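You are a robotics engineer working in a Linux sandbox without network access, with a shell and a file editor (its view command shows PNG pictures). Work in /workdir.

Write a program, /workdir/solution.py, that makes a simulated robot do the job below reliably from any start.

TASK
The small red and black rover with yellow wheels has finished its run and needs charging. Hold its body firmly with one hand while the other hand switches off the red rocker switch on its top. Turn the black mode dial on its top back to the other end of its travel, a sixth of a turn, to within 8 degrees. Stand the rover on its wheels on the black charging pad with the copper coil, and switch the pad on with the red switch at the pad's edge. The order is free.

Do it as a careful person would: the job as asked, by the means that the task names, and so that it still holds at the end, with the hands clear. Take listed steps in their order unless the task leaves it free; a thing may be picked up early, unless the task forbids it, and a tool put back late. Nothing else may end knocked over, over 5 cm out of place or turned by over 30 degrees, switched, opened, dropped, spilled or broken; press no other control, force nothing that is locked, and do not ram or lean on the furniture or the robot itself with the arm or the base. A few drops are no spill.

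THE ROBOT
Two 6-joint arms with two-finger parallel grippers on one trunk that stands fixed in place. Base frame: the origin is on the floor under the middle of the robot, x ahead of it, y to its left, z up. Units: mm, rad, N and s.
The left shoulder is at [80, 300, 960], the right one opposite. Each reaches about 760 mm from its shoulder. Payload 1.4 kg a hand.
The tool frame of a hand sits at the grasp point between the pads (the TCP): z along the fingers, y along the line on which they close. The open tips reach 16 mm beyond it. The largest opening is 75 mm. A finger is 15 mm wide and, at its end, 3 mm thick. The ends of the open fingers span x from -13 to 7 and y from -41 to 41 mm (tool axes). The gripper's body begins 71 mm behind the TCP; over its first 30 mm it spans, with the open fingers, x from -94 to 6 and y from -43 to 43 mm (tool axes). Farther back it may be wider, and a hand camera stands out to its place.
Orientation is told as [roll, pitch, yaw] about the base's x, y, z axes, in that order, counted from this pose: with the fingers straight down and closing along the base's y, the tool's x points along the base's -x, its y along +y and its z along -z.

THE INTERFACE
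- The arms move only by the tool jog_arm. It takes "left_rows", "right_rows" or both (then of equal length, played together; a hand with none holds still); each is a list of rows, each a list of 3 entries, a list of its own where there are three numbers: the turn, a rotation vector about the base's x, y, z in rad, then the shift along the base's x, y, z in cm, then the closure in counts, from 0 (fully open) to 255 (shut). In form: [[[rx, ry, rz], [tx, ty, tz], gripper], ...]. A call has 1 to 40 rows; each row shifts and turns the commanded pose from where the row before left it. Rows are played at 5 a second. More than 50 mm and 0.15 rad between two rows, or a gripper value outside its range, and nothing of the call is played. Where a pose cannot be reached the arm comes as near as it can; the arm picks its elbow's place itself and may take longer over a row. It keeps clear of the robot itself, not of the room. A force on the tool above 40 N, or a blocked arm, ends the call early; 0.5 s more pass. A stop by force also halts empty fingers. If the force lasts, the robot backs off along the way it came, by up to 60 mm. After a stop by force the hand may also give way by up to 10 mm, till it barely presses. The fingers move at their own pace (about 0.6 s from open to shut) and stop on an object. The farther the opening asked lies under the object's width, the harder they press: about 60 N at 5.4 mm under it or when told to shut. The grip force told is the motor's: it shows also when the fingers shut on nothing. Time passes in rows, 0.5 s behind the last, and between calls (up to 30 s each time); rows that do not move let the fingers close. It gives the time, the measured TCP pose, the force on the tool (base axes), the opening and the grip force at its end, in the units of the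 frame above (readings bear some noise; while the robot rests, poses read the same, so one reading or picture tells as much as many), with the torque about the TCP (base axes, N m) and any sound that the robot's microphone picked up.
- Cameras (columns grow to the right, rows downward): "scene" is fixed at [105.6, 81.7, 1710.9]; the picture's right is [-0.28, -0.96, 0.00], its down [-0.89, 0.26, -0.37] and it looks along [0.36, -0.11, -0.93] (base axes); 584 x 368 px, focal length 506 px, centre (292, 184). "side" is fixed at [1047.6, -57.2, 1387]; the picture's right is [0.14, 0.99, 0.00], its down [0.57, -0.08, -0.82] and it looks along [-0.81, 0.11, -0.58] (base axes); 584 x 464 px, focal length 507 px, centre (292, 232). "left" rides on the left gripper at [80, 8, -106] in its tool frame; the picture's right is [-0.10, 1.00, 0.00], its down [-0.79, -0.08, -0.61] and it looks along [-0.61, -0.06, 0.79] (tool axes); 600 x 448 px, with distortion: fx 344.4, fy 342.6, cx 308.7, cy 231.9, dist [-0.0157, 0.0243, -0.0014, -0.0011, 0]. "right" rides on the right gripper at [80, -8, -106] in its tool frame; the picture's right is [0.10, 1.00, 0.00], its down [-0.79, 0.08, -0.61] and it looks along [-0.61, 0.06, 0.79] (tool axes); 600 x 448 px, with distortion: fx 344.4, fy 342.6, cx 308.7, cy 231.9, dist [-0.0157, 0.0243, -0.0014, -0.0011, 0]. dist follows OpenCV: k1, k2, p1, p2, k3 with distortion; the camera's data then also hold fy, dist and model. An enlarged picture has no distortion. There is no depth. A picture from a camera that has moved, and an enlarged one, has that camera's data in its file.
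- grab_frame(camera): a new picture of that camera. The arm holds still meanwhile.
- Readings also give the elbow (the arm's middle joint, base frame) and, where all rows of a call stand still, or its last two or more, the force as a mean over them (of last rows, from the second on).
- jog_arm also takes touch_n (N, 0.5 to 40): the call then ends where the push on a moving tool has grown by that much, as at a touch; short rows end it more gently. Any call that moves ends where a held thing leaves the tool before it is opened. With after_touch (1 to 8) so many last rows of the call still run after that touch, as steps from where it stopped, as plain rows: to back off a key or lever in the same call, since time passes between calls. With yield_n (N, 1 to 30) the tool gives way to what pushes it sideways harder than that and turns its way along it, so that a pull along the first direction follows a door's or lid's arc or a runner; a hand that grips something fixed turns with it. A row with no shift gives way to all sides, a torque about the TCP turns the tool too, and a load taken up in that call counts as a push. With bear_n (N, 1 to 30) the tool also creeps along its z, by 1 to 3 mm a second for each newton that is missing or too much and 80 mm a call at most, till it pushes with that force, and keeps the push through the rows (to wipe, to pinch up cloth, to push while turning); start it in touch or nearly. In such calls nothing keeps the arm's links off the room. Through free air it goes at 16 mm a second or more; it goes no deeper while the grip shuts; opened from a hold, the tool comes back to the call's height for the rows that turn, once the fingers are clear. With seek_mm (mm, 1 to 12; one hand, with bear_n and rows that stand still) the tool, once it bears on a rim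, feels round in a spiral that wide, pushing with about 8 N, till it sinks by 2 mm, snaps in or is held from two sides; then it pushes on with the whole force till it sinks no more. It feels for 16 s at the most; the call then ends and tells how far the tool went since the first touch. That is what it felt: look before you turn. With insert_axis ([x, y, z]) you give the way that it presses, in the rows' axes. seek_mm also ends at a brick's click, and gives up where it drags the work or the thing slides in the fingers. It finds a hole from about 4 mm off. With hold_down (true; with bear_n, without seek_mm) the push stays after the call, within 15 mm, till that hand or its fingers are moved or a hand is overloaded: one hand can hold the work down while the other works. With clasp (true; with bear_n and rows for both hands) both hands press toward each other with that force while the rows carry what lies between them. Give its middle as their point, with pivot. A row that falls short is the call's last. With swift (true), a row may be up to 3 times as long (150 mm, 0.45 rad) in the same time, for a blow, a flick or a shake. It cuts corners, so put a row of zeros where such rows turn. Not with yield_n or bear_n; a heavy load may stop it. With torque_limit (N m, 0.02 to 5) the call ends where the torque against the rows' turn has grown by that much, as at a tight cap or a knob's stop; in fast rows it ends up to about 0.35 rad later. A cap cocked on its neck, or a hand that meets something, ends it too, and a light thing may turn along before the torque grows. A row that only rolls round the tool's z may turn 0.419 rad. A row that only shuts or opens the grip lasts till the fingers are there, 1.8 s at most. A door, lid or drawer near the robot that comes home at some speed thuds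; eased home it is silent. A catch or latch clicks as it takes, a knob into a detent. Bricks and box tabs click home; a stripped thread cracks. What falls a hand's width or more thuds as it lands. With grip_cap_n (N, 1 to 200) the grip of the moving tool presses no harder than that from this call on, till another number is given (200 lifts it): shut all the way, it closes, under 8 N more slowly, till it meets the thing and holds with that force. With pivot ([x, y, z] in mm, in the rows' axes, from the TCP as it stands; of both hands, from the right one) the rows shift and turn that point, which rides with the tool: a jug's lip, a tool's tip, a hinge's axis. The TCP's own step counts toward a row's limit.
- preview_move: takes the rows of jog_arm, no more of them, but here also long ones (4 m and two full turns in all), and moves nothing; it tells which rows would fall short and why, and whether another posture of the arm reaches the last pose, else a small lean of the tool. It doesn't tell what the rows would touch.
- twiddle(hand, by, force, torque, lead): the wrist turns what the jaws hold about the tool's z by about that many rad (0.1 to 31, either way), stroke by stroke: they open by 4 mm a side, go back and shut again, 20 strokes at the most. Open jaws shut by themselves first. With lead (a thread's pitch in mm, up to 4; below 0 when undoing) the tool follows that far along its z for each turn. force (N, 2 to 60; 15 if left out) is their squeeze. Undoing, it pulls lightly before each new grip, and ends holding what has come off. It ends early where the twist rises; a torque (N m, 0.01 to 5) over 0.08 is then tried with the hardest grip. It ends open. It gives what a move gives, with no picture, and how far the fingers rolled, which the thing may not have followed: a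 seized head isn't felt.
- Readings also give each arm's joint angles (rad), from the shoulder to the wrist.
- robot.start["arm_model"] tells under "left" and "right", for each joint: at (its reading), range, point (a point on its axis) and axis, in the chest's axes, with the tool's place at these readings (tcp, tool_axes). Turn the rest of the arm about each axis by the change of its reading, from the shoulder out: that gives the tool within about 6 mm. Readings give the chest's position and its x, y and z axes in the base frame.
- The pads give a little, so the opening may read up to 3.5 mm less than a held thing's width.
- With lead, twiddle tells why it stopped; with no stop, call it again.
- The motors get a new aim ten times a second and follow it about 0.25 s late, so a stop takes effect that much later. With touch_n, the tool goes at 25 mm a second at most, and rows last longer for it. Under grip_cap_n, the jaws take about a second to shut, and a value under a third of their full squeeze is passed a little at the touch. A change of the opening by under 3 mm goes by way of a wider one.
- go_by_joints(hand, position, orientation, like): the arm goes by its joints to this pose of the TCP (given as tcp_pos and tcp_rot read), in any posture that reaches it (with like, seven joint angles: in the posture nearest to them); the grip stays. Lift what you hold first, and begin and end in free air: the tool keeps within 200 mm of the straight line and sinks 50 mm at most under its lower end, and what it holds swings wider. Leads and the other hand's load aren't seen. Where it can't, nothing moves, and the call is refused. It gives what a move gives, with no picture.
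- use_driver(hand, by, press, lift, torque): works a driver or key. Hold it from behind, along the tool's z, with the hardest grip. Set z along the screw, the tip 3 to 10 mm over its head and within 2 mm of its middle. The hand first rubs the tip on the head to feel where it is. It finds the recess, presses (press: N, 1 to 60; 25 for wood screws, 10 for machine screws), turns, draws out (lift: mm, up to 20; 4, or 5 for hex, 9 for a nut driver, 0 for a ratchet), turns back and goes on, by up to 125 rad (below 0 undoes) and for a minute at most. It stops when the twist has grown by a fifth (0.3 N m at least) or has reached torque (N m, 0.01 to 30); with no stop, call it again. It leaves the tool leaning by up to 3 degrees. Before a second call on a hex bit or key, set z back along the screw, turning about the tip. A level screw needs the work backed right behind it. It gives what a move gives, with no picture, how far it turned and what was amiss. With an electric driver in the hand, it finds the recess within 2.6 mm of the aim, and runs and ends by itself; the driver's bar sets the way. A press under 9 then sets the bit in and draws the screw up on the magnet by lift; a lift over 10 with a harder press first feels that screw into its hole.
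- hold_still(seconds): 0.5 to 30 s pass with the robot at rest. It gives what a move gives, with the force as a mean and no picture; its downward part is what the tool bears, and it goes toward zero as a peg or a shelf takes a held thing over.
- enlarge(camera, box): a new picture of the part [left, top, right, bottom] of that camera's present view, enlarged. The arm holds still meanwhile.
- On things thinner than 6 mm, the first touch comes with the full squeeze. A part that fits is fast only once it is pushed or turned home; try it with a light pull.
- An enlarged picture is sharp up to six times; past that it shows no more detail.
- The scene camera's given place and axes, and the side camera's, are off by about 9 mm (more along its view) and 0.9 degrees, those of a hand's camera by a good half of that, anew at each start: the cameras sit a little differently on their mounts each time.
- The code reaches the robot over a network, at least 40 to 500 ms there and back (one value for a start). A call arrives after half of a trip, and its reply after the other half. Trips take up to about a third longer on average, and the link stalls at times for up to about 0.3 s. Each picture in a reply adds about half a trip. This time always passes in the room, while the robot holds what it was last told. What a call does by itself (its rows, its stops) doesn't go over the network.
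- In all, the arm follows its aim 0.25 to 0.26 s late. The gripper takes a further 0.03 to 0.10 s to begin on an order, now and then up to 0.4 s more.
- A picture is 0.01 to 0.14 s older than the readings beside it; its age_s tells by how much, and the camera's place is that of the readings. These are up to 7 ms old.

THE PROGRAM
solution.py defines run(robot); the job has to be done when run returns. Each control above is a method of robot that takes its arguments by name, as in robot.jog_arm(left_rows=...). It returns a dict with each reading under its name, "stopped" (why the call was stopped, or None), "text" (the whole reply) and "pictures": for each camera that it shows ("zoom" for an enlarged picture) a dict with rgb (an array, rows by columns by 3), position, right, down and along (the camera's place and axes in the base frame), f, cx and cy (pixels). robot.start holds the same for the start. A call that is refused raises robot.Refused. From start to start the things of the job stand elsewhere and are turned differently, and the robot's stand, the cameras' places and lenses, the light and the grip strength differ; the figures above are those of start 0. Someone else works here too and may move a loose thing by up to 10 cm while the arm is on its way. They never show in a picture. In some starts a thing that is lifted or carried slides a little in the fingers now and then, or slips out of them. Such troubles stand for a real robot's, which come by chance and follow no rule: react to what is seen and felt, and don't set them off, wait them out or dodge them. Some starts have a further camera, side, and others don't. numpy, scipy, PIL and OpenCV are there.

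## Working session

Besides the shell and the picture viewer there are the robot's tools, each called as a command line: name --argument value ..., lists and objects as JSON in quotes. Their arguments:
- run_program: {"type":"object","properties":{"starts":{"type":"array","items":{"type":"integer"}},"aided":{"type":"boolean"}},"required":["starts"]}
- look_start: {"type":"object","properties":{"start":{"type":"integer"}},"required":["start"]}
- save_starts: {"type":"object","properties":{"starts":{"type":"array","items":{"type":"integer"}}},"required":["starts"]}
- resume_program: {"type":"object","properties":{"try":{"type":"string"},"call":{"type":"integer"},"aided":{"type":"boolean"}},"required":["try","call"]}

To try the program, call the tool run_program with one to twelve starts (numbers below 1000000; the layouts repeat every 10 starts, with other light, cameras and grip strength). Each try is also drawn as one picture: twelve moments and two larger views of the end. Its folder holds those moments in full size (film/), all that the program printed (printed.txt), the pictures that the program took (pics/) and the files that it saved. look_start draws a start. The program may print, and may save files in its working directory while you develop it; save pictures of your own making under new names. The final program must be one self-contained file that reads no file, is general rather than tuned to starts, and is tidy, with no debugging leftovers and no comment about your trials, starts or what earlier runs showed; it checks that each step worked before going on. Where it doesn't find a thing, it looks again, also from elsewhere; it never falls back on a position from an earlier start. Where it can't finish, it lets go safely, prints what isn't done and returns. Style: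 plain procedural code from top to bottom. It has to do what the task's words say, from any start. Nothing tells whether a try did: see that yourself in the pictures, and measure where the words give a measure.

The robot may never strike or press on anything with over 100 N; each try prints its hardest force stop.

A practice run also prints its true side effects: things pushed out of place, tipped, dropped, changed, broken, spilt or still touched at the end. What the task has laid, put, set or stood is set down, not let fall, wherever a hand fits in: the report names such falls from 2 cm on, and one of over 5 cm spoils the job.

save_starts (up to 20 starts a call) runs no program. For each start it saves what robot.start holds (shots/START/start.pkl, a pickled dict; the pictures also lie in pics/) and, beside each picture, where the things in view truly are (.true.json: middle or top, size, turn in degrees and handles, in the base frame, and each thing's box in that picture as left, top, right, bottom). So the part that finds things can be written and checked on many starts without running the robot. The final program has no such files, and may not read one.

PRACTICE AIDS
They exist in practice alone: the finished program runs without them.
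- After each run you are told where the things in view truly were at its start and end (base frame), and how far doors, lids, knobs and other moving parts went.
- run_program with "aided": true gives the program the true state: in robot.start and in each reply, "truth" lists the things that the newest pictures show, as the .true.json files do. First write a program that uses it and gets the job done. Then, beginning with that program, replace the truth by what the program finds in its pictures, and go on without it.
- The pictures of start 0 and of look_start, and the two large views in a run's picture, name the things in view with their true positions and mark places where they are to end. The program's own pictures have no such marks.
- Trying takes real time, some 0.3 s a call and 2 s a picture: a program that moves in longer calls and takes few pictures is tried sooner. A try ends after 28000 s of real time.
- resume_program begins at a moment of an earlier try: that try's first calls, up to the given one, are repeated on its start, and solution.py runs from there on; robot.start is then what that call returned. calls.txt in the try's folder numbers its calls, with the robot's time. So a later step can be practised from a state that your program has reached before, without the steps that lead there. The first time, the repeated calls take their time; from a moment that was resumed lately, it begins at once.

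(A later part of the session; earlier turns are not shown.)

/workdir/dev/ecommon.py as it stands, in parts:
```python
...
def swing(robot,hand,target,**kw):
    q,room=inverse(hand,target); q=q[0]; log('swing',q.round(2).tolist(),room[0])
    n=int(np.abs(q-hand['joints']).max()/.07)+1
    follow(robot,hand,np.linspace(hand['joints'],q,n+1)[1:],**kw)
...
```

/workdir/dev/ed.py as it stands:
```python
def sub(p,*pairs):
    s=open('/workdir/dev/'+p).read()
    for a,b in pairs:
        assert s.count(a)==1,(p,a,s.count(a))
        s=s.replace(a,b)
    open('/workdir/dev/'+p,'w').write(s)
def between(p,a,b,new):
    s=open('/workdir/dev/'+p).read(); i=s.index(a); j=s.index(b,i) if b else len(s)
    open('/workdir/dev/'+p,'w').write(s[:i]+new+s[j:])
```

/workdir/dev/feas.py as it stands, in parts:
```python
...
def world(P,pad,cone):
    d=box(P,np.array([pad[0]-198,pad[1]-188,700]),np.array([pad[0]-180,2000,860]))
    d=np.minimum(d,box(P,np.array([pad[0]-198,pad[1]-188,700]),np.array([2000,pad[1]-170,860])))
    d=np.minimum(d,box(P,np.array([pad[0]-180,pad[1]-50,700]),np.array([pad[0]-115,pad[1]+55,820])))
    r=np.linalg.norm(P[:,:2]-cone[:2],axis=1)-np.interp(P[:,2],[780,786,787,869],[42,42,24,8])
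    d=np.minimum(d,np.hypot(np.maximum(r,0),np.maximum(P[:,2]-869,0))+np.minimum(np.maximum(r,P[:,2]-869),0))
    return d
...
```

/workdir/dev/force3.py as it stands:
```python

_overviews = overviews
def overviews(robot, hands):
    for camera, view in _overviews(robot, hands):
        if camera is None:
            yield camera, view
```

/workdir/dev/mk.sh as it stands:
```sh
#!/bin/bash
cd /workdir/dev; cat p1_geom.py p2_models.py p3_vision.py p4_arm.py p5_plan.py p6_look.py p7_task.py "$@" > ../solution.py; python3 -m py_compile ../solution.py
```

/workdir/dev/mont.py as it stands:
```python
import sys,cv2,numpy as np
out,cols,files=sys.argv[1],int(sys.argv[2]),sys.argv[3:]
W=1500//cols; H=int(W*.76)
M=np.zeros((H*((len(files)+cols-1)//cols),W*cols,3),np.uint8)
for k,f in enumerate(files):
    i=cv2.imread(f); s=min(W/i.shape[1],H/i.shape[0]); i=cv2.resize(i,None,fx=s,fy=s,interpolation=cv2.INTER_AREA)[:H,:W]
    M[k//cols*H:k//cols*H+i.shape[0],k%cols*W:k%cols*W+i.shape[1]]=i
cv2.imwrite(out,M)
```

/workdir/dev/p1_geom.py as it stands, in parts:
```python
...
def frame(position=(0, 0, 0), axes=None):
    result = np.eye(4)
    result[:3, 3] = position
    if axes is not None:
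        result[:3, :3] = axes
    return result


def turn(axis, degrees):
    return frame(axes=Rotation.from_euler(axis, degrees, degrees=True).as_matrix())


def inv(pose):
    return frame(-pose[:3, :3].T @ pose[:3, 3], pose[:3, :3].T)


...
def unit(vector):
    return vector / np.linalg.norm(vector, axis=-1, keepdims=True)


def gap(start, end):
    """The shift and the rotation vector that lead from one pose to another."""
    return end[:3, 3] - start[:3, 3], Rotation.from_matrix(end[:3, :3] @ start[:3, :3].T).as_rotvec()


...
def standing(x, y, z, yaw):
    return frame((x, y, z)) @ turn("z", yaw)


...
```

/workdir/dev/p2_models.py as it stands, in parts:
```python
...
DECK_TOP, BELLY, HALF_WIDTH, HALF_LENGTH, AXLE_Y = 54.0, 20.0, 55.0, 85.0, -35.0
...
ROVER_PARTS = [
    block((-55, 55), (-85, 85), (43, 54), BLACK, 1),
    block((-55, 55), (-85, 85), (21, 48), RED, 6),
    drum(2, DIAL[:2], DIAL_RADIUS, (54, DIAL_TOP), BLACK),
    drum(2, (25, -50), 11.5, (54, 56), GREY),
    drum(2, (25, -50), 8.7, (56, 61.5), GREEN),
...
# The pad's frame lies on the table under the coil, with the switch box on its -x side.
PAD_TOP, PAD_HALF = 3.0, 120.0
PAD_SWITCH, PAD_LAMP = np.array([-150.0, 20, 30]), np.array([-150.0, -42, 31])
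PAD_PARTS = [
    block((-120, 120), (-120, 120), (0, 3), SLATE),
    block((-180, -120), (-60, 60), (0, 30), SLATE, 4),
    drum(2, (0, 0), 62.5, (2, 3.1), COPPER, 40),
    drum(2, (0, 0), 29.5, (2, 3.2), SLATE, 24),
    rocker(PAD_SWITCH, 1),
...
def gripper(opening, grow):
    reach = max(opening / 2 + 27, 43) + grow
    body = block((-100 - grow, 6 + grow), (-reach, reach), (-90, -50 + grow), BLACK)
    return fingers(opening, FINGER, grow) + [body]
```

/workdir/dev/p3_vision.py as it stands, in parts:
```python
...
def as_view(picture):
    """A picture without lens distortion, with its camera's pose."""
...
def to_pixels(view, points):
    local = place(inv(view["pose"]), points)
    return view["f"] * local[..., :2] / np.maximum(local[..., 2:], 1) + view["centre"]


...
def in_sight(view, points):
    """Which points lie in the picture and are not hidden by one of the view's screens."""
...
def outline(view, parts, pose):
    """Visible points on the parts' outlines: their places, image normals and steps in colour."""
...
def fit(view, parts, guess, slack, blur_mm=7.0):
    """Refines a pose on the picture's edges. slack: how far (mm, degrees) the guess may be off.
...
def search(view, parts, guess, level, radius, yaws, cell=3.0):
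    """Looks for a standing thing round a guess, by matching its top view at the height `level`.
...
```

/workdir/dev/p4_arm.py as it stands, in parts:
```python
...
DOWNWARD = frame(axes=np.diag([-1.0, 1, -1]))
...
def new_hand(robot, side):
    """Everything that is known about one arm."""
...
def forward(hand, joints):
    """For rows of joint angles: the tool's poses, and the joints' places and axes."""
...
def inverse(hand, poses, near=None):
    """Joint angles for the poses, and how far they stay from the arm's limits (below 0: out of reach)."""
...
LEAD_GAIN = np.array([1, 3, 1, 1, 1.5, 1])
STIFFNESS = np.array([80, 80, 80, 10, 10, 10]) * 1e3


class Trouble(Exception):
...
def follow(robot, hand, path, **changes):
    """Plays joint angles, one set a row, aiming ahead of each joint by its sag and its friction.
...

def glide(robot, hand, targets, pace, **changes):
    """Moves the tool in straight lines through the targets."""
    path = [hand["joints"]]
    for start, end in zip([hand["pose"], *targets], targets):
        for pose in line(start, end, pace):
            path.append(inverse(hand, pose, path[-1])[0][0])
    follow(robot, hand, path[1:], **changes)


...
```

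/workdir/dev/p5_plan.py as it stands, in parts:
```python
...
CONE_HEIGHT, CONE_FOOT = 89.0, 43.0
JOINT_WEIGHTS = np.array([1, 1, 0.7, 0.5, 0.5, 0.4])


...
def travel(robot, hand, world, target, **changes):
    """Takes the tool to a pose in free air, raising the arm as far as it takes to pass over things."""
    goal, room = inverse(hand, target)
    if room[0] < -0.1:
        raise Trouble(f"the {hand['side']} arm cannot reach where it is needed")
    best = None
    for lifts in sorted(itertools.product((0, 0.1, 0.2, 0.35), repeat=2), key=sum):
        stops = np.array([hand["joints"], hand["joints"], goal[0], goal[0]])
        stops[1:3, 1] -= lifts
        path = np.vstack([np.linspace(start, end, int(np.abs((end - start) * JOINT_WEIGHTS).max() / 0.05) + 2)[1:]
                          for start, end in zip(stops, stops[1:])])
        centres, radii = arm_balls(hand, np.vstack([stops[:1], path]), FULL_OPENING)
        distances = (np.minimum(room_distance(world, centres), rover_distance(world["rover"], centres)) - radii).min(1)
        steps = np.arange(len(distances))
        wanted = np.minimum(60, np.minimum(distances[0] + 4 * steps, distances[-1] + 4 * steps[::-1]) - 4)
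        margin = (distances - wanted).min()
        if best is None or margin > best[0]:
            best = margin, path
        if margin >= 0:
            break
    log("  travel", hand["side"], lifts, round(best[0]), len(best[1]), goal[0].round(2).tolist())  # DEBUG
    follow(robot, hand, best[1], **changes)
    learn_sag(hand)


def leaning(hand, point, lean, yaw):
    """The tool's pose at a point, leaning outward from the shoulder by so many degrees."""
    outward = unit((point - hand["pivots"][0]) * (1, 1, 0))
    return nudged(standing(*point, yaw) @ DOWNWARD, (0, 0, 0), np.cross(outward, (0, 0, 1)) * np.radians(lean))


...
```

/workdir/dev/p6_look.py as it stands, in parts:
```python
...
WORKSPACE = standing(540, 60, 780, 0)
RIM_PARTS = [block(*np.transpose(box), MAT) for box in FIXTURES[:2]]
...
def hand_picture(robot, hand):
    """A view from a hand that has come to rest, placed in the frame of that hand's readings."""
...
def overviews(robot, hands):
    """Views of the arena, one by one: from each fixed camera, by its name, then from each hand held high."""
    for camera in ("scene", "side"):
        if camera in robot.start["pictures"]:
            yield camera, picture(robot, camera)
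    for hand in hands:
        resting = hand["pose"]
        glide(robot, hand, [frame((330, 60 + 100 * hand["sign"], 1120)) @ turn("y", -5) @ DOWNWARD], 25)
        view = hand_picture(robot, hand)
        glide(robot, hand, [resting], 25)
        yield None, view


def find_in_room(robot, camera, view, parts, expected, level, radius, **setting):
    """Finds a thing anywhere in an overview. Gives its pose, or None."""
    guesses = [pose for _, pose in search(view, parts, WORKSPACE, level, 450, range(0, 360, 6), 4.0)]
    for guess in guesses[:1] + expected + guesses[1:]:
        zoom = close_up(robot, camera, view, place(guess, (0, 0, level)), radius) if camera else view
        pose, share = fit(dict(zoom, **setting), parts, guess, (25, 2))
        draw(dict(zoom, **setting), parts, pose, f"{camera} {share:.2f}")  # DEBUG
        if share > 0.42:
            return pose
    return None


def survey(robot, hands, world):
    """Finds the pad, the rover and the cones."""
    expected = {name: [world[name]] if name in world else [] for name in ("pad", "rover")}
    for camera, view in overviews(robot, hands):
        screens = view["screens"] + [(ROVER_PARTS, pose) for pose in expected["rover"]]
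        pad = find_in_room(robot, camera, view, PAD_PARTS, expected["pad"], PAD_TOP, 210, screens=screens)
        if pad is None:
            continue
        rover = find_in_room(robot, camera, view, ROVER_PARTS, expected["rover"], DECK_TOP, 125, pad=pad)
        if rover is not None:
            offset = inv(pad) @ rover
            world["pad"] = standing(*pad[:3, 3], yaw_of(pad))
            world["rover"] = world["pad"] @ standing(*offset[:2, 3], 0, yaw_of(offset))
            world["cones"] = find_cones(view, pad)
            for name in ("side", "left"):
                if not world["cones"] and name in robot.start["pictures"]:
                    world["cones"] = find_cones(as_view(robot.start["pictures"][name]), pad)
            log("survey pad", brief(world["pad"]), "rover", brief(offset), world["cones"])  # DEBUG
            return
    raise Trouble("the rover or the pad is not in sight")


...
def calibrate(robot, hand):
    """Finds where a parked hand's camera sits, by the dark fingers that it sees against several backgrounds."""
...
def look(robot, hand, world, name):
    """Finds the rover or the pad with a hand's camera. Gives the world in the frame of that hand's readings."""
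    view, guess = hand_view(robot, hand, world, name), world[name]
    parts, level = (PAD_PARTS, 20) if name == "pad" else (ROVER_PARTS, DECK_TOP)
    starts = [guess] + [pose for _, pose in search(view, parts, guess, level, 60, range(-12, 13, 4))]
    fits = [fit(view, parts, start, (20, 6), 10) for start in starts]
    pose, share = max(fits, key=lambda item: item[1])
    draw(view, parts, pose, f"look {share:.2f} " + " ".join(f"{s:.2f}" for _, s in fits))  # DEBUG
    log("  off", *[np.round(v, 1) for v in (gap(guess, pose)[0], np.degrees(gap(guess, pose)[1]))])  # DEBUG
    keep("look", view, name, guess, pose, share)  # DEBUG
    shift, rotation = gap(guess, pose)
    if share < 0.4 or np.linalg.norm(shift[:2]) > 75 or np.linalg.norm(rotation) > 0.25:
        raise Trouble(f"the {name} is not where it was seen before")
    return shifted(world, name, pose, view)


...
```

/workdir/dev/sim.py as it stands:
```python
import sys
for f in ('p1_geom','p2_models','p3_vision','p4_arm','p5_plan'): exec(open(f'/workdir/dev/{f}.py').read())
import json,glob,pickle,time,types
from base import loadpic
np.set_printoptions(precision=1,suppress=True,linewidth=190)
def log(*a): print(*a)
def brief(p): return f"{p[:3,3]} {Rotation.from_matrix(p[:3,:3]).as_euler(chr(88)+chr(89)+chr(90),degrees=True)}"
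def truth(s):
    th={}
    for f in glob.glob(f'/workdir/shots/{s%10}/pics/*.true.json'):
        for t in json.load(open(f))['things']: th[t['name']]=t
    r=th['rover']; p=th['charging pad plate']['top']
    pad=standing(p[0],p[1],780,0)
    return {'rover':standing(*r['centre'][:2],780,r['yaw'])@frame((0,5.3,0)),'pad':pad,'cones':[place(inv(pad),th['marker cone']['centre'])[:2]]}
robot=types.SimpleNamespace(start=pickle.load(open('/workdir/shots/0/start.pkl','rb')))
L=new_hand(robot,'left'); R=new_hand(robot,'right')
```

```bash
cd /workdir/dev; python3 - <<'E'
from ed import *
sub('p4_arm.py',('''def glide(robot, hand, targets, pace, **changes):''','''def swing(stops):
    """Joint angles, one set a row, that lead straight from each of the stops to the next."""
    return np.vstack([np.linspace(start, end, int(np.abs((end - start) * JOINT_WEIGHTS).max() / 0.05) + 2)[1:]
                      for start, end in zip(stops, stops[1:])])


def glide(robot, hand, targets, pace, **changes):'''),
('''STIFFNESS = np.array([80, 80, 80, 10, 10, 10]) * 1e3
''','''STIFFNESS = np.array([80, 80, 80, 10, 10, 10]) * 1e3
JOINT_WEIGHTS = np.array([1, 1, 0.7, 0.5, 0.5, 0.4])
'''))
sub('p5_plan.py',('''JOINT_WEIGHTS = np.array([1, 1, 0.7, 0.5, 0.5, 0.4])
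''',''),('''        path = np.vstack([np.linspace(start, end, int(np.abs((end - start) * JOINT_WEIGHTS).max() / 0.05) + 2)[1:]
                          for start, end in zip(stops, stops[1:])])
''','''        path = swing(stops)
'''))
sub('p6_look.py',('''        resting = hand["pose"]
        glide(robot, hand, [frame((330, 60 + 100 * hand["sign"], 1120)) @ turn("y", -5) @ DOWNWARD], 25)
        view = hand_picture(robot, hand)
        glide(robot, hand, [resting], 25)
''','''        resting, aloft = hand["joints"], leaning(hand, (235, 195 * hand["sign"], 1060), 35, -5 * hand["sign"])
        follow(robot, hand, swing([resting, inverse(hand, aloft)[0][0]]))
        view = hand_picture(robot, hand)
        follow(robot, hand, swing([hand["joints"], resting]))
'''))
E
cat > t42.py <<'E'
from sim import *
for h in (L,R):
    park=inverse(h,standing(300, 560 * h["sign"], 960, 45 * h["sign"]) @ DOWNWARD)[0][0]
    q,room=inverse(h,leaning(h, (235, 195 * h["sign"], 1060), 35, -5 * h["sign"]))
    p=swing([park,q[0]]); print(q.round(2).tolist(),room,len(p),forward(h,p)[0][::5,:3,3].round().tolist())
E
python3 t42.py; ./mk.sh dbg.py force3.py
```

```text
[[0.4, -0.61, 2.0, 1.14, 1.49, 0.34]] [0.4] 25 [[310.0, 544.0, 968.0], [341.0, 457.0, 1004.0], [343.0, 370.0, 1032.0], [319.0, 292.0, 1050.0], [277.0, 231.0, 1059.0]]
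[[0.41, -0.61, 2.0, 1.14, 1.49, 0.34]] [0.4] 25 [[310.0, -544.0, 968.0], [341.0, -457.0, 1004.0], [343.0, -370.0, 1032.0], [319.0, -292.0, 1050.0], [277.0, -231.0, 1059.0]]
```

run_program --starts '[36,43]'

```text
start 36: the program ran to its end; ended at 683 s after 226 calls; force stops 0; side effects: none; picture: runs/026_start36/film.png
truly, at the start (base frame, mm): rover middle [686.0, 111.0, 807.0], turned -6.0 degrees; rover power switch middle [649.0, 80.0, 836.0], turned to 12.0 degrees (shut -12.0, open 12.0); rover mode dial middle [691.0, 156.0, 844.0], turned to 60.0 degrees (shut 0.0, open 60.0); charging pad plate top [530.0, -150.0, 783.0], turned 0.0 degrees; charging pad power switch middle [380.0, -131.0, 812.0], turned to -12.0 degrees (shut -12.0, open 12.0); marker cone middle [645.0, 400.0, 824.0], turned 51.0 degrees; rover right wheel middle [615.0, 89.0, 812.0], turned to 0.0 degrees (shut 0.0, open 360.0); rover go button middle [706.0, 63.0, 838.0], slid to -0.0 (shut 0.0, open 3.0); rover left wheel middle [750.0, 74.0, 812.0], turned to 0.0 degrees (shut 0.0, open 360.0)
truly, at the end (base frame, mm): rover middle [686.0, 111.0, 807.0], turned -6.0 degrees; rover power switch middle [649.0, 80.0, 836.0], turned to 12.0 degrees (shut -12.0, open 12.0); rover mode dial middle [691.0, 156.0, 844.0], turned to 60.0 degrees (shut 0.0, open 60.0); charging pad plate top [530.0, -150.0, 783.0], turned 0.0 degrees; charging pad power switch middle [380.0, -131.0, 812.0], turned to -12.0 degrees (shut -12.0, open 12.0); marker cone middle [645.0, 400.0, 824.0], turned 51.0 degrees
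truly, parts that move: rover power switch turns from -12 (shut) to 12 (open) degrees: 12 at the start, 12 to 12 on the way, 12 at the end; rover mode dial turns from 0 (shut) to 60 (open) degrees: 60 at the start, 60 to 60 on the way, 60 at the end; charging pad power switch turns from -12 (shut) to 12 (open) degrees: -12 at the start, -12 to -12 on the way, -12 at the end; rover right wheel turns from 0 (shut) to 360 (open) degrees: 0 at the start, 0 to 0 on the way, 0 at the end; rover go button slides from 0 (shut) to 3 (open) mm: -0 at the start, -0 to -0 on the way, -0 at the end; rover left wheel turns from 0 (shut) to 360 (open) degrees: 0 at the start, 0 to 0 on the way, 0 at the end
A step failed: the rover or the pad is not in sight.
A step failed: the rover or the pad is not in sight.
A step failed: the rover or the pad is not in sight.
A step failed: the rover or the pad is not in sight.
A step failed: the rover or the pad is not in sight.
A step failed: the rover or the pad is not in sight.
A step failed: the rover or the pad is not in sight.
A step failed: the rover or the pad is not in sight.
A step failed: the rover or the pad is not in sight.
A step failed: the rover or the pad is not in sight.
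A step failed: the rover or the pad is not in sight.
A step failed: the rover or the pad is not in sight.
A step failed: the rover or the pad is not in sight.
A step failed: the rover or the pad is not in sight.
A step failed: the rover or the pad is not in sight.
A step failed: the rover or the pad is not in sight.
A step failed: the rover or the pad is not in sight.
A step failed: the rover or the pad is not in sight.
A step failed: the rover or the pad is not in sight.
A step failed: the rover or the pad is not in sight.
A step failed: the rover or the pad is not in sight.
Not done: standing the rover on the pad, switching the pad on, switching the rover off, turning the dial back

start 43: the program ran to its end; ended at 575 s after 222 calls; force stops 0; side effects: none; picture: runs/026_start43/film.png
truly, at the start (base frame, mm): rover middle [588.0, 44.0, 807.0], turned 2.0 degrees; rover power switch middle [556.0, 9.0, 836.0], turned to 12.0 degrees (shut -12.0, open 12.0); rover mode dial middle [586.0, 90.0, 844.0], turned to 60.0 degrees (shut 0.0, open 60.0); charging pad plate top [530.0, -200.0, 783.0], turned 0.0 degrees; charging pad power switch middle [380.0, -181.0, 812.0], turned to -12.0 degrees (shut -12.0, open 12.0); marker cone middle [510.0, 292.0, 824.0], turned 51.0 degrees; rover right wheel middle [521.0, 13.0, 812.0], turned to 0.0 degrees (shut 0.0, open 360.0); rover go button middle [615.0, 1.0, 838.0], slid to -0.0 (shut 0.0, open 3.0); rover left wheel middle [657.0, 17.0, 812.0], turned to 0.0 degrees (shut 0.0, open 360.0)
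truly, at the end (base frame, mm): rover middle [588.0, 44.0, 807.0], turned 2.0 degrees; rover power switch middle [556.0, 9.0, 836.0], turned to 12.0 degrees (shut -12.0, open 12.0); rover mode dial middle [586.0, 90.0, 844.0], turned to 60.0 degrees (shut 0.0, open 60.0); charging pad plate top [530.0, -200.0, 783.0], turned 0.0 degrees; charging pad power switch middle [380.0, -181.0, 812.0], turned to -12.0 degrees (shut -12.0, open 12.0); marker cone middle [510.0, 292.0, 824.0], turned 51.0 degrees
truly, parts that move: rover power switch turns from -12 (shut) to 12 (open) degrees: 12 at the start, 12 to 12 on the way, 12 at the end; rover mode dial turns from 0 (shut) to 60 (open) degrees: 60 at the start, 60 to 60 on the way, 60 at the end; charging pad power switch turns from -12 (shut) to 12 (open) degrees: -12 at the start, -12 to -12 on the way, -12 at the end; rover right wheel turns from 0 (shut) to 360 (open) degrees: 0 at the start, 0 to 0 on the way, 0 at the end; rover go button slides from 0 (shut) to 3 (open) mm: -0 at the start, -0 to -0 on the way, -0 at the end; rover left wheel turns from 0 (shut) to 360 (open) degrees: 0 at the start, 0 to 0 on the way, 0 at the end
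A step failed: the rover or the pad is not in sight.
A step failed: the rover or the pad is not in sight.
A step failed: the rover or the pad is not in sight.
A step failed: the rover or the pad is not in sight.
A step failed: the rover or the pad is not in sight.
A step failed: the rover or the pad is not in sight.
A step failed: the rover or the pad is not in sight.
A step failed: the rover or the pad is not in sight.
A step failed: the rover or the pad is not in sight.
A step failed: the rover or the pad is not in sight.
A step failed: the rover or the pad is not in sight.
A step failed: the rover or the pad is not in sight.
A step failed: the rover or the pad is not in sight.
A step failed: the rover or the pad is not in sight.
A step failed: the rover or the pad is not in sight.
A step failed: the rover or the pad is not in sight.
A step failed: the rover or the pad is not in sight.
A step failed: the rover or the pad is not in sight.
A step failed: the rover or the pad is not in sight.
A step failed: the rover or the pad is not in sight.
A step failed: the rover or the pad is not in sight.
Not done: standing the rover on the pad, switching the pad on, switching the rover off, turning the dial back
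```

```bash
cd /workdir; head -18 runs/026_start43/log.txt | cut -c1-150; python3 dev/mont.py /tmp/m.png 3 runs/026_start36/dbg_0[258].jpg runs/026_start43/dbg_0[258].jpg
```

```text
    l [298.2 558.2 956.5] lag [0.5 3.2 0.4] F [-7.2 -7.7 -4. ] w 75.0 0.1 
  shot 0 fingers 0.99 [301.  558.8 959.5] [-180.    -0.4 -134.8]
    r [ 300.8 -561.3  958.1] lag [-0.6  1.2 -1.2] F [ 1.3 -1.4 -0.3] w 75.1 0.0 
  shot 1 fingers 0.99 [ 305.2 -560.2  961.6] [179.7  -0.1 135.1]
    l [ 231.8  194.8 1061.9] lag [ 1.4 -1.  -0.6] F [1.9 0.6 1.5] w 75.0 0.1 
  still [-0.1 -0.1 -0.1] [-0.   0.  -0.1]
    l [296.5 556.2 952.3] lag [0.2 3.6 1.1] F [-1.  -2.1 -0.5] w 75.0 0.1 
  shot 2 None 0.18 [529.3 -85.3 759.2] [  -1.5   -1.5 -100.2]
  shot 3 None 0.13 [621.4  -9.8 787.7] [ -0.4   2.3 -62.7]
  shot 4 None 0.16 [ 521.  -127.9  771.1] [  -1.2   -1.9 -124.4]
    r [ 234.3 -194.1 1061.9] lag [-1.1  0.3 -0.6] F [ 1.2 -3.  -0.2] w 75.1 0.2 
  still [-0.1  0.1  0. ] [0. 0. 0.]
    r [ 301.7 -562.   957. ] lag [-2.4 -0.9 -2. ] F [-0.8  1.7 -1. ] w 75.1 0.0 
  shot 5 None 0.11 [576.8 -98.4 786. ] [   2.4   -1.8 -107.4]
  shot 6 None 0.12 [611.3 -98.8 774.5] [ -1.1   0.1 -96.4]
  shot 7 None 0.38 [770.1 164.9 772.8] [0.6 2.7 6.8]
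TROUBLE the rover or the pad is not in sight
    l [ 233.7  194.2 1062.2] lag [-0.5 -0.4 -0.9] F [0.8 1.4 1.5] w 75.0 0.1 
```

View /tmp/m.png

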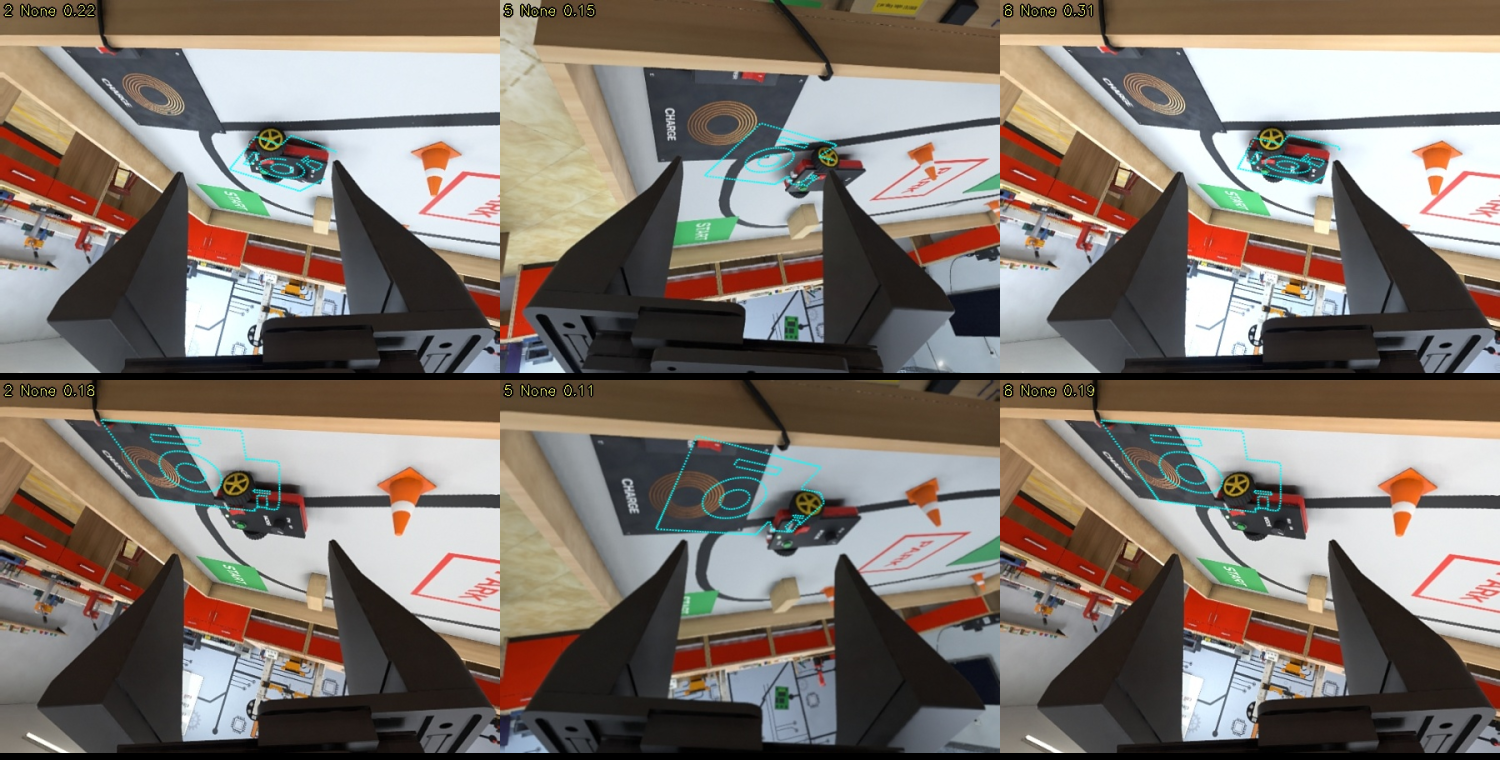

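```bash
cd /workdir/dev; cat > t43.py <<'E'
from sim import *
exec(open('p6_look.py').read())
st=robot.start
for h,xs,ys in ((L,(400,761),(-40,361)),(R,(350,701),(-320,41))):
    pts=np.array([(x,y,800) for x in np.arange(*xs,25) for y in np.arange(*ys,25)])
    v0=as_view(st['pictures'][h['side']]); mount=inv(h['pose'])@v0['pose']
    cand=[]
    for x in range(280,521,40):
      for y in range(80,281,50):
        for z in range(1000,1221,30):
          for lean in range(0,36,5):
            for yaw in (-30,-15,0,15,30,45):
              cand.append(((x,y,z,lean,yaw),leaning(h,np.array([x,y*h['sign'],z]),lean,-yaw*h['sign'])))
    j,room=inverse(h,np.array([c[1] for c in cand]))
    res=[]
    for (k,pose),rm,q in zip(cand,room,j):
        if rm<.08: continue
        v=dict(v0,pose=pose@mount,screens=[(gripper(75,3),pose),(RIM_PARTS,standing(530,-150,780,0))])
        s=in_sight(v,pts); steep=-unit(pts-v['pose'][:3,3])[:,2]
        res.append(((s*steep).mean(),s.mean(),k,rm))
    res.sort(key=lambda x:-x[0])
    for r in res[:6]: print(h['side'],'%.2f %.2f'%r[:2],r[2],'%.2f'%r[3])
E
time python3 t43.py
```

```text
left 0.66 0.95 (320, 230, 1090, 20, -15) 0.12
left 0.66 0.92 (360, 230, 1060, 15, -15) 0.15
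left 0.65 0.92 (320, 130, 1120, 25, 0) 0.10
left 0.65 0.92 (320, 180, 1090, 20, -30) 0.14
left 0.65 0.95 (280, 180, 1120, 25, -30) 0.09
left 0.65 0.89 (400, 280, 1090, 20, 45) 0.12
right 0.68 0.89 (400, 280, 1090, 20, 45) 0.12
right 0.67 0.88 (400, 280, 1060, 15, 45) 0.14
right 0.66 0.86 (400, 230, 1060, 15, 45) 0.12
right 0.66 0.86 (400, 280, 1120, 25, 45) 0.10
right 0.65 0.88 (400, 280, 1060, 20, 45) 0.25
right 0.65 0.82 (400, 130, 1030, 10, -30) 0.11
real	0m11.819s
user	0m11.753s
sys	0m0.208s
```

```bash
cd /workdir/dev; python3 - <<'E'
from ed import *
sub('p6_look.py',('leaning(hand, (235, 195 * hand["sign"], 1060), 35, -5 * hand["sign"])','leaning(hand, (320, 165 * hand["sign"], 1090), 21, 0)'),
('''    for hand in hands:
        resting,''','''    for hand in reversed(hands):
        resting,'''))
E
cat > force4.py <<'E'

def run(robot):
    import pickle
    hands = [new_hand(robot, side) for side in ("left", "right")]
    for hand in hands:
        park(robot, hand, {}); calibrate(robot, hand); park(robot, hand, {})
    pickle.dump([(c, dict(v, image=v["image"].astype(np.uint8))) for c, v in overviews(robot, hands)], open("over.pkl", "wb"))
E
python3 - <<'E'
from sim import *
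for h in (L,R): print(inverse(h,leaning(h, (320, 165 * h["sign"], 1090), 21, 0)))
E
./mk.sh dbg.py force4.py
```

```text
(array([[ 0.4, -0. ,  1.4,  1.4,  1.5,  0.4]]), array([0.1]))
(array([[ 0.4, -0. ,  1.4,  1.4,  1.5,  0.4]]), array([0.1]))
```

run_program --starts '[36,43,31,34]'

```text
start 36: the program ran to its end; ended at 40 s after 15 calls; force stops 0; side effects: none; picture: runs/027_start36/film.png
truly, at the start (base frame, mm): rover middle [686.0, 111.0, 807.0], turned -6.0 degrees; rover power switch middle [649.0, 80.0, 836.0], turned to 12.0 degrees (shut -12.0, open 12.0); rover mode dial middle [691.0, 156.0, 844.0], turned to 60.0 degrees (shut 0.0, open 60.0); charging pad plate top [530.0, -150.0, 783.0], turned 0.0 degrees; charging pad power switch middle [380.0, -131.0, 812.0], turned to -12.0 degrees (shut -12.0, open 12.0); marker cone middle [645.0, 400.0, 824.0], turned 51.0 degrees; rover right wheel middle [615.0, 89.0, 812.0], turned to 0.0 degrees (shut 0.0, open 360.0); rover go button middle [706.0, 63.0, 838.0], slid to -0.0 (shut 0.0, open 3.0); rover left wheel middle [750.0, 74.0, 812.0], turned to 0.0 degrees (shut 0.0, open 360.0)
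truly, at the end (base frame, mm): rover middle [686.0, 111.0, 807.0], turned -6.0 degrees; rover power switch middle [649.0, 80.0, 836.0], turned to 12.0 degrees (shut -12.0, open 12.0); rover mode dial middle [691.0, 156.0, 844.0], turned to 60.0 degrees (shut 0.0, open 60.0); charging pad plate top [530.0, -150.0, 783.0], turned 0.0 degrees; charging pad power switch middle [380.0, -131.0, 812.0], turned to -12.0 degrees (shut -12.0, open 12.0); marker cone middle [645.0, 400.0, 824.0], turned 51.0 degrees
truly, parts that move: rover power switch turns from -12 (shut) to 12 (open) degrees: 12 at the start, 12 to 12 on the way, 12 at the end; rover mode dial turns from 0 (shut) to 60 (open) degrees: 60 at the start, 60 to 60 on the way, 60 at the end; charging pad power switch turns from -12 (shut) to 12 (open) degrees: -12 at the start, -12 to -12 on the way, -12 at the end; rover right wheel turns from 0 (shut) to 360 (open) degrees: 0 at the start, 0 to 0 on the way, 0 at the end; rover go button slides from 0 (shut) to 3 (open) mm: -0 at the start, -0 to -0 on the way, -0 at the end; rover left wheel turns from 0 (shut) to 360 (open) degrees: 0 at the start, 0 to 0 on the way, 0 at the end

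start 43: the program ran to its end; ended at 34 s after 16 calls; force stops 0; side effects: none; picture: runs/027_start43/film.png
truly, at the start (base frame, mm): rover middle [588.0, 44.0, 807.0], turned 2.0 degrees; rover power switch middle [556.0, 9.0, 836.0], turned to 12.0 degrees (shut -12.0, open 12.0); rover mode dial middle [586.0, 90.0, 844.0], turned to 60.0 degrees (shut 0.0, open 60.0); charging pad plate top [530.0, -200.0, 783.0], turned 0.0 degrees; charging pad power switch middle [380.0, -181.0, 812.0], turned to -12.0 degrees (shut -12.0, open 12.0); marker cone middle [510.0, 292.0, 824.0], turned 51.0 degrees; rover right wheel middle [521.0, 13.0, 812.0], turned to 0.0 degrees (shut 0.0, open 360.0); rover go button middle [615.0, 1.0, 838.0], slid to -0.0 (shut 0.0, open 3.0); rover left wheel middle [657.0, 17.0, 812.0], turned to 0.0 degrees (shut 0.0, open 360.0)
truly, at the end (base frame, mm): rover middle [588.0, 44.0, 807.0], turned 2.0 degrees; rover power switch middle [556.0, 9.0, 836.0], turned to 12.0 degrees (shut -12.0, open 12.0); rover mode dial middle [586.0, 90.0, 844.0], turned to 60.0 degrees (shut 0.0, open 60.0); charging pad plate top [530.0, -200.0, 783.0], turned 0.0 degrees; charging pad power switch middle [380.0, -181.0, 812.0], turned to -12.0 degrees (shut -12.0, open 12.0); marker cone middle [510.0, 292.0, 824.0], turned 51.0 degrees
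truly, parts that move: rover power switch turns from -12 (shut) to 12 (open) degrees: 12 at the start, 12 to 12 on the way, 12 at the end; rover mode dial turns from 0 (shut) to 60 (open) degrees: 60 at the start, 60 to 60 on the way, 60 at the end; charging pad power switch turns from -12 (shut) to 12 (open) degrees: -12 at the start, -12 to -12 on the way, -12 at the end; rover right wheel turns from 0 (shut) to 360 (open) degrees: 0 at the start, 0 to 0 on the way, 0 at the end; rover go button slides from 0 (shut) to 3 (open) mm: -0 at the start, -0 to -0 on the way, -0 at the end; rover left wheel turns from 0 (shut) to 360 (open) degrees: 0 at the start, 0 to 0 on the way, 0 at the end

start 31: the program ran to its end; ended at 36 s after 18 calls; force stops 0; side effects: none; picture: runs/027_start31/film.png
truly, at the start (base frame, mm): rover middle [535.0, 281.0, 807.0], turned 8.0 degrees; rover power switch middle [507.0, 242.0, 836.0], turned to 12.0 degrees (shut -12.0, open 12.0); rover mode dial middle [529.0, 326.0, 844.0], turned to 60.0 degrees (shut 0.0, open 60.0); charging pad plate top [530.0, -100.0, 783.0], turned 0.0 degrees; charging pad power switch middle [380.0, -81.0, 812.0], turned to -12.0 degrees (shut -12.0, open 12.0); marker cone middle [510.0, 516.0, 824.0], turned 51.0 degrees; rover right wheel middle [472.0, 242.0, 812.0], turned to 0.0 degrees (shut 0.0, open 360.0)
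truly, at the end (base frame, mm): rover middle [535.0, 281.0, 807.0], turned 8.0 degrees; rover power switch middle [507.0, 242.0, 836.0], turned to 12.0 degrees (shut -12.0, open 12.0); rover mode dial middle [529.0, 326.0, 844.0], turned to 60.0 degrees (shut 0.0, open 60.0); charging pad plate top [530.0, -100.0, 783.0], turned 0.0 degrees; charging pad power switch middle [380.0, -81.0, 812.0], turned to -12.0 degrees (shut -12.0, open 12.0); marker cone middle [510.0, 516.0, 824.0], turned 51.0 degrees; rover right wheel middle [472.0, 242.0, 812.0], turned to 0.0 degrees (shut 0.0, open 360.0); rover go button middle [566.0, 240.0, 838.0], slid to -0.0 (shut 0.0, open 3.0); rover left wheel middle [606.0, 260.0, 812.0], turned to 0.0 degrees (shut 0.0, open 360.0)
truly, parts that move: rover power switch turns from -12 (shut) to 12 (open) degrees: 12 at the start, 12 to 12 on the way, 12 at the end; rover mode dial turns from 0 (shut) to 60 (open) degrees: 60 at the start, 60 to 60 on the way, 60 at the end; charging pad power switch turns from -12 (shut) to 12 (open) degrees: -12 at the start, -12 to -12 on the way, -12 at the end; rover right wheel turns from 0 (shut) to 360 (open) degrees: 0 at the start, 0 to 0 on the way, 0 at the end; rover go button slides from 0 (shut) to 3 (open) mm: -0 at the start, -0 to -0 on the way, -0 at the end; rover left wheel turns from 0 (shut) to 360 (open) degrees: 0 at the start, 0 to 0 on the way, 0 at the end

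start 34: the program ran to its end; ended at 33 s after 15 calls; force stops 0; side effects: none; picture: runs/027_start34/film.png
truly, at the start (base frame, mm): rover middle [507.0, 74.0, 807.0], turned -20.0 degrees; rover power switch middle [464.0, 53.0, 836.0], turned to 12.0 degrees (shut -12.0, open 12.0); rover mode dial middle [523.0, 116.0, 844.0], turned to 60.0 degrees (shut 0.0, open 60.0); charging pad plate top [580.0, -150.0, 783.0], turned 0.0 degrees; charging pad power switch middle [430.0, -131.0, 812.0], turned to -12.0 degrees (shut -12.0, open 12.0); marker cone middle [510.0, 400.0, 824.0], turned 51.0 degrees; rover right wheel middle [433.0, 69.0, 812.0], turned to 0.0 degrees (shut 0.0, open 360.0); rover go button middle [515.0, 23.0, 838.0], slid to -0.0 (shut 0.0, open 3.0); rover left wheel middle [560.0, 22.0, 812.0], turned to 0.0 degrees (shut 0.0, open 360.0)
truly, at the end (base frame, mm): rover middle [507.0, 74.0, 807.0], turned -20.0 degrees; rover power switch middle [464.0, 53.0, 836.0], turned to 12.0 degrees (shut -12.0, open 12.0); rover mode dial middle [523.0, 116.0, 844.0], turned to 60.0 degrees (shut 0.0, open 60.0); charging pad plate top [580.0, -150.0, 783.0], turned 0.0 degrees; charging pad power switch middle [430.0, -131.0, 812.0], turned to -12.0 degrees (shut -12.0, open 12.0); marker cone middle [510.0, 400.0, 824.0], turned 51.0 degrees
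truly, parts that move: rover power switch turns from -12 (shut) to 12 (open) degrees: 12 at the start, 12 to 12 on the way, 12 at the end; rover mode dial turns from 0 (shut) to 60 (open) degrees: 60 at the start, 60 to 60 on the way, 60 at the end; charging pad power switch turns from -12 (shut) to 12 (open) degrees: -12 at the start, -12 to -12 on the way, -12 at the end; rover right wheel turns from 0 (shut) to 360 (open) degrees: 0 at the start, 0 to 0 on the way, 0 at the end; rover go button slides from 0 (shut) to 3 (open) mm: -0 at the start, -0 to -0 on the way, -0 at the end; rover left wheel turns from 0 (shut) to 360 (open) degrees: 0 at the start, 0 to 0 on the way, 0 at the end
```

```bash
cd /workdir/dev; cat > t44.py <<'E'
from sim import *
exec(open('p6_look.py').read())
fs=[]
for d in sorted(glob.glob('/workdir/runs/027*')):
    s=int(d.split('start')[1]); w=truth(s)
    for k,(c,v) in enumerate(pickle.load(open(d+'/over.pkl','rb'))[2:]):
        v['image']=v['image'].astype(np.float32); im=v['image'][:,:,::-1].astype(np.uint8).copy(); o=f'{s} {"RL"[k]}'
        for name,parts,level,vv in (('pad',PAD_PARTS,PAD_TOP,v),('rover',ROVER_PARTS,DECK_TOP,dict(v,pad=w['pad']))):
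            o+=' | '+name
            for sc,g in search(v,parts,WORKSPACE,level,450,range(0,360,6),4.0):
                p,sh=fit(vv,parts,g,(25,2)); e=gap(w[name],p)
                o+=f' ({sc:.2f} {sh:.2f} e{np.linalg.norm(e[0]):.0f}/{np.degrees(np.linalg.norm(e[1])):.0f})'
                if sh>.42:
                    for u in to_pixels(v,outline(vv,parts,p)[0]): cv2.circle(im,tuple(np.round(u).astype(int)),1,(255,255,0),-1)
        print(o); fs.append(f'/tmp/o{len(fs)}.png'); cv2.imwrite(fs[-1],im[:260])
M=[cv2.imread(f) for f in fs]; cv2.imwrite('/tmp/m.png',np.vstack([np.hstack(M[i:i+2]) for i in range(0,len(M),2)]))
E
python3 t44.py
```

```text
31 R | pad (0.76 0.95 e13/3) (0.69 0.40 e12/16) (0.64 0.81 e13/3) | rover (1.13 0.79 e7/3) (1.00 0.81 e5/3) (0.89 0.27 e29/24)
31 L | pad (0.88 0.86 e29/3) (0.77 0.38 e29/17) (0.68 0.61 e45/3) | rover (0.72 0.85 e14/2) (0.70 0.20 e7/27) (0.69 0.15 e19/47)
34 R | pad (0.73 0.78 e8/1) (0.66 0.16 e62/12) (0.64 0.23 e46/11) | rover (1.11 0.77 e7/1) (0.91 0.48 e26/9) (0.90 0.26 e13/16)
34 L | pad (0.62 0.22 e16/13) (0.59 0.15 e25/22) (0.56 0.14 e154/28) | rover (0.89 0.73 e19/3) (0.73 0.16 e47/22) (0.72 0.70 e19/3)
36 R | pad (0.75 0.58 e45/2) (0.72 0.55 e45/2) (0.65 0.12 e81/17) | rover (0.71 0.22 e100/17) (0.67 0.29 e69/34) (0.67 0.07 e330/42)
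36 L | pad (0.72 0.95 e14/2) (0.64 0.23 e18/16) (0.64 0.18 e40/6) | rover (0.97 0.83 e18/3) (0.80 0.76 e16/2) (0.78 0.20 e69/24)
43 R | pad (0.73 0.50 e33/2) (0.66 0.47 e33/3) (0.66 0.18 e52/10) | rover (0.95 0.78 e30/2) (0.79 0.29 e56/12) (0.70 0.14 e62/170)
43 L | pad (0.65 0.40 e35/9) (0.64 0.12 e73/118) (0.63 0.10 e114/132) | rover (1.09 0.86 e16/5) (0.87 0.60 e13/10) (0.80 0.29 e52/14)
```

View /tmp/m.png

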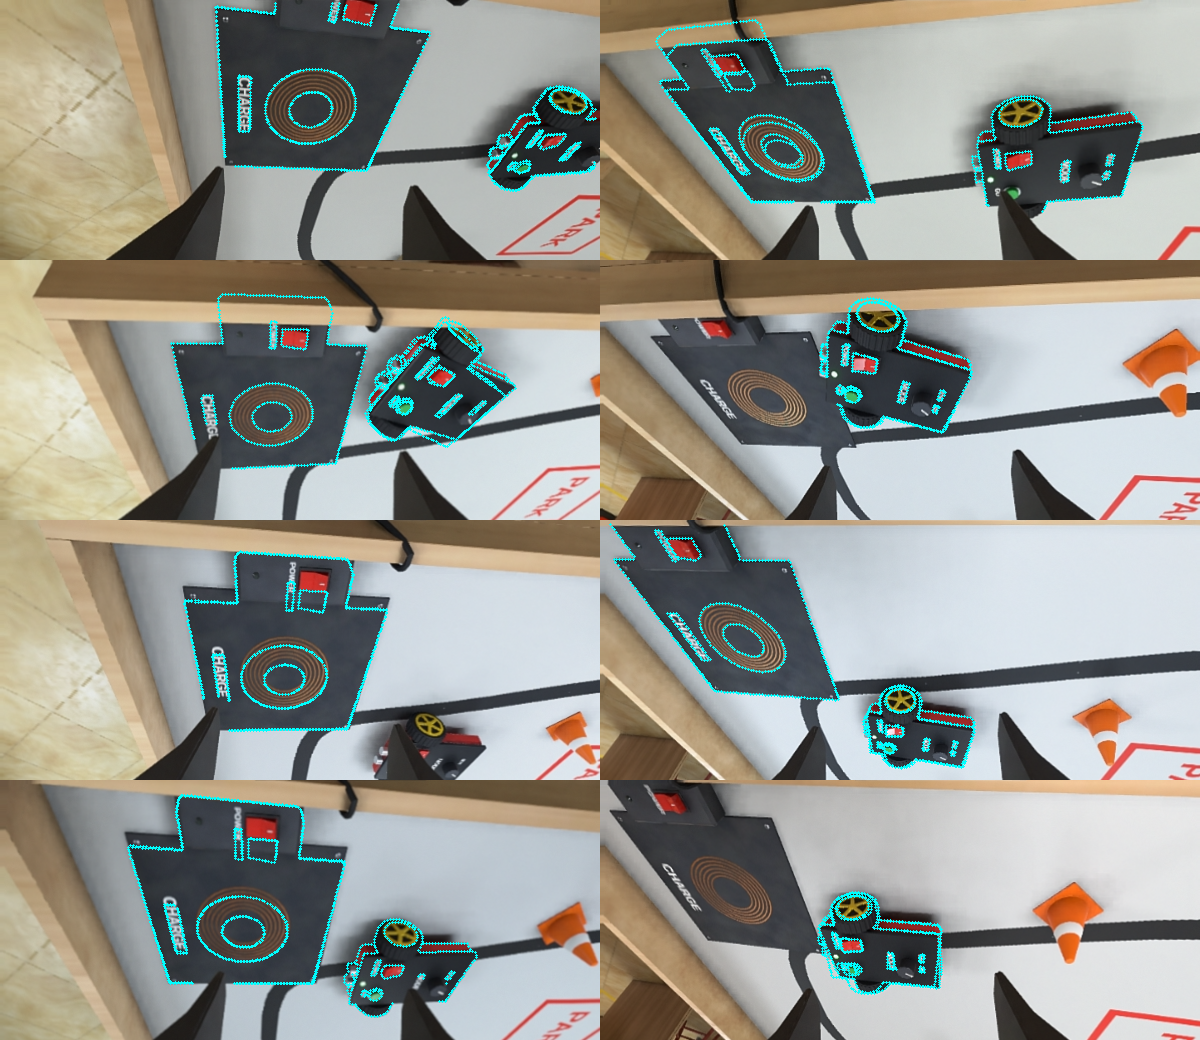

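```bash
cd /workdir/dev; grep -h "shot .* scene" ../runs/02[12]*/log.txt | awk '{print $4}' | sort | uniq -c | tr '\n' ' ' | tr -s ' '; echo; cat > t45.py <<'E'
from sim import *
exec(open('p6_look.py').read())
from multiprocessing import Pool
V=[]
for d in sorted(glob.glob('/workdir/runs/027*')):
    s=int(d.split('start')[1])
    for k,(c,v) in enumerate(pickle.load(open(d+'/over.pkl','rb'))):
        v['image']=v['image'].astype(np.float32); V.append((s,['sc','si','R','L'][k],v))
def one(a):
    i,level,blur=a; s,k,v=V[i]; w=truth(s); o=f'{s}{k}'
    for name,parts,lv,vv in (('pad',PAD_PARTS,level,v),('rover',ROVER_PARTS,DECK_TOP,dict(v,pad=w['pad']))):
        r=[fit(vv,parts,g,(25,2),blur) for sc,g in search(v,parts,WORKSPACE,lv,450,range(0,360,6),4.0)]
        p,sh=max(r,key=lambda x:x[1]); e=gap(w[name],p)
        o+=f' {sh:.2f}/{np.linalg.norm(e[0]):.0f}'
    return o
with Pool(4) as P:
    for level,blur in ((3,7),(20,7),(20,12),(30,12)):
        print(level,blur,' | '.join(P.map(one,[(i,level,blur) for i in range(len(V))])))
E
python3 t45.py
```

```text
 1 0.06 1 0.11 1 0.77 2 0.78 6 0.79 1 0.80 2 0.81 4 0.82 1 0.83 1 0.84 1 0.85 3 0.86 4 0.87 9 0.88 6 0.89 7 0.90 16 0.91 5 0.92 6 0.93 5 0.94 2 0.95 
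3 7 31sc 0.91/25 0.88/25 | 31si 0.85/14 0.78/14 | 31R 0.95/13 0.81/5 | 31L 0.86/29 0.85/14 | 34sc 0.93/17 0.93/16 | 34si 0.65/10 0.98/10 | 34R 0.78/8 0.77/7 | 34L 0.22/16 0.73/19 | 36sc 0.88/12 0.87/14 | 36si 0.65/15 0.88/12 | 36R 0.58/45 0.29/69 | 36L 0.95/14 0.83/18 | 43sc 0.90/18 0.89/17 | 43si 0.73/14 0.94/13 | 43R 0.50/33 0.78/30 | 43L 0.40/35 0.86/16
20 7 31sc 0.91/25 0.88/25 | 31si 0.85/14 0.78/14 | 31R 0.95/13 0.81/5 | 31L 0.86/29 0.85/14 | 34sc 0.93/17 0.93/16 | 34si 0.66/11 0.98/10 | 34R 0.79/8 0.77/7 | 34L 0.78/23 0.73/19 | 36sc 0.87/12 0.87/14 | 36si 0.66/13 0.88/12 | 36R 0.84/36 0.29/69 | 36L 0.96/14 0.83/18 | 43sc 0.90/18 0.89/17 | 43si 0.73/14 0.94/13 | 43R 0.81/22 0.78/30 | 43L 0.16/74 0.86/16
20 12 31sc 0.91/25 0.87/25 | 31si 0.85/14 0.78/14 | 31R 0.96/13 0.82/6 | 31L 0.86/29 0.85/14 | 34sc 0.93/17 0.93/16 | 34si 0.66/11 0.98/12 | 34R 0.79/8 0.77/7 | 34L 0.78/23 0.73/19 | 36sc 0.88/12 0.87/14 | 36si 0.66/14 0.88/12 | 36R 0.84/36 0.28/67 | 36L 0.96/14 0.83/18 | 43sc 0.90/18 0.89/17 | 43si 0.74/14 0.94/13 | 43R 0.82/22 0.78/30 | 43L 0.23/48 0.86/16
30 12 31sc 0.91/25 0.87/25 | 31si 0.85/14 0.78/14 | 31R 0.96/13 0.82/6 | 31L 0.86/29 0.85/14 | 34sc 0.93/17 0.93/16 | 34si 0.66/11 0.98/12 | 34R 0.78/8 0.77/7 | 34L 0.78/23 0.73/19 | 36sc 0.88/12 0.87/14 | 36si 0.66/13 0.88/12 | 36R 0.84/36 0.28/67 | 36L 0.95/14 0.83/18 | 43sc 0.90/18 0.89/17 | 43si 0.73/14 0.94/13 | 43R 0.82/22 0.78/30 | 43L 0.32/34 0.86/16
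```

```bash
cd /workdir/dev; python3 - <<'E'
from ed import *
sub('p2_models.py',('PAD_TOP, PAD_HALF = 3.0, 120.0','PAD_TOP, PAD_MIDDLE, PAD_HALF = 3.0, 20.0, 120.0'))
sub('p6_look.py',('''    expected = {name: [world[name]] if name in world else [] for name in ("pad", "rover")}
''','''    expected, pad = {name: [world[name]] if name in world else [] for name in ("pad", "rover")}, None
'''),('''        pad = find_in_room(robot, camera, view, PAD_PARTS, expected["pad"], PAD_TOP, 210, screens=screens)
''','''        found = find_in_room(robot, camera, view, PAD_PARTS, expected["pad"], PAD_MIDDLE, 210, screens=screens)
        pad = pad if found is None else found
'''),('share > 0.42','share > 0.5'),('(PAD_PARTS, 20) if','(PAD_PARTS, PAD_MIDDLE) if'))
E
./mk.sh dbg.py force3.py
```

```text
(no output)
```

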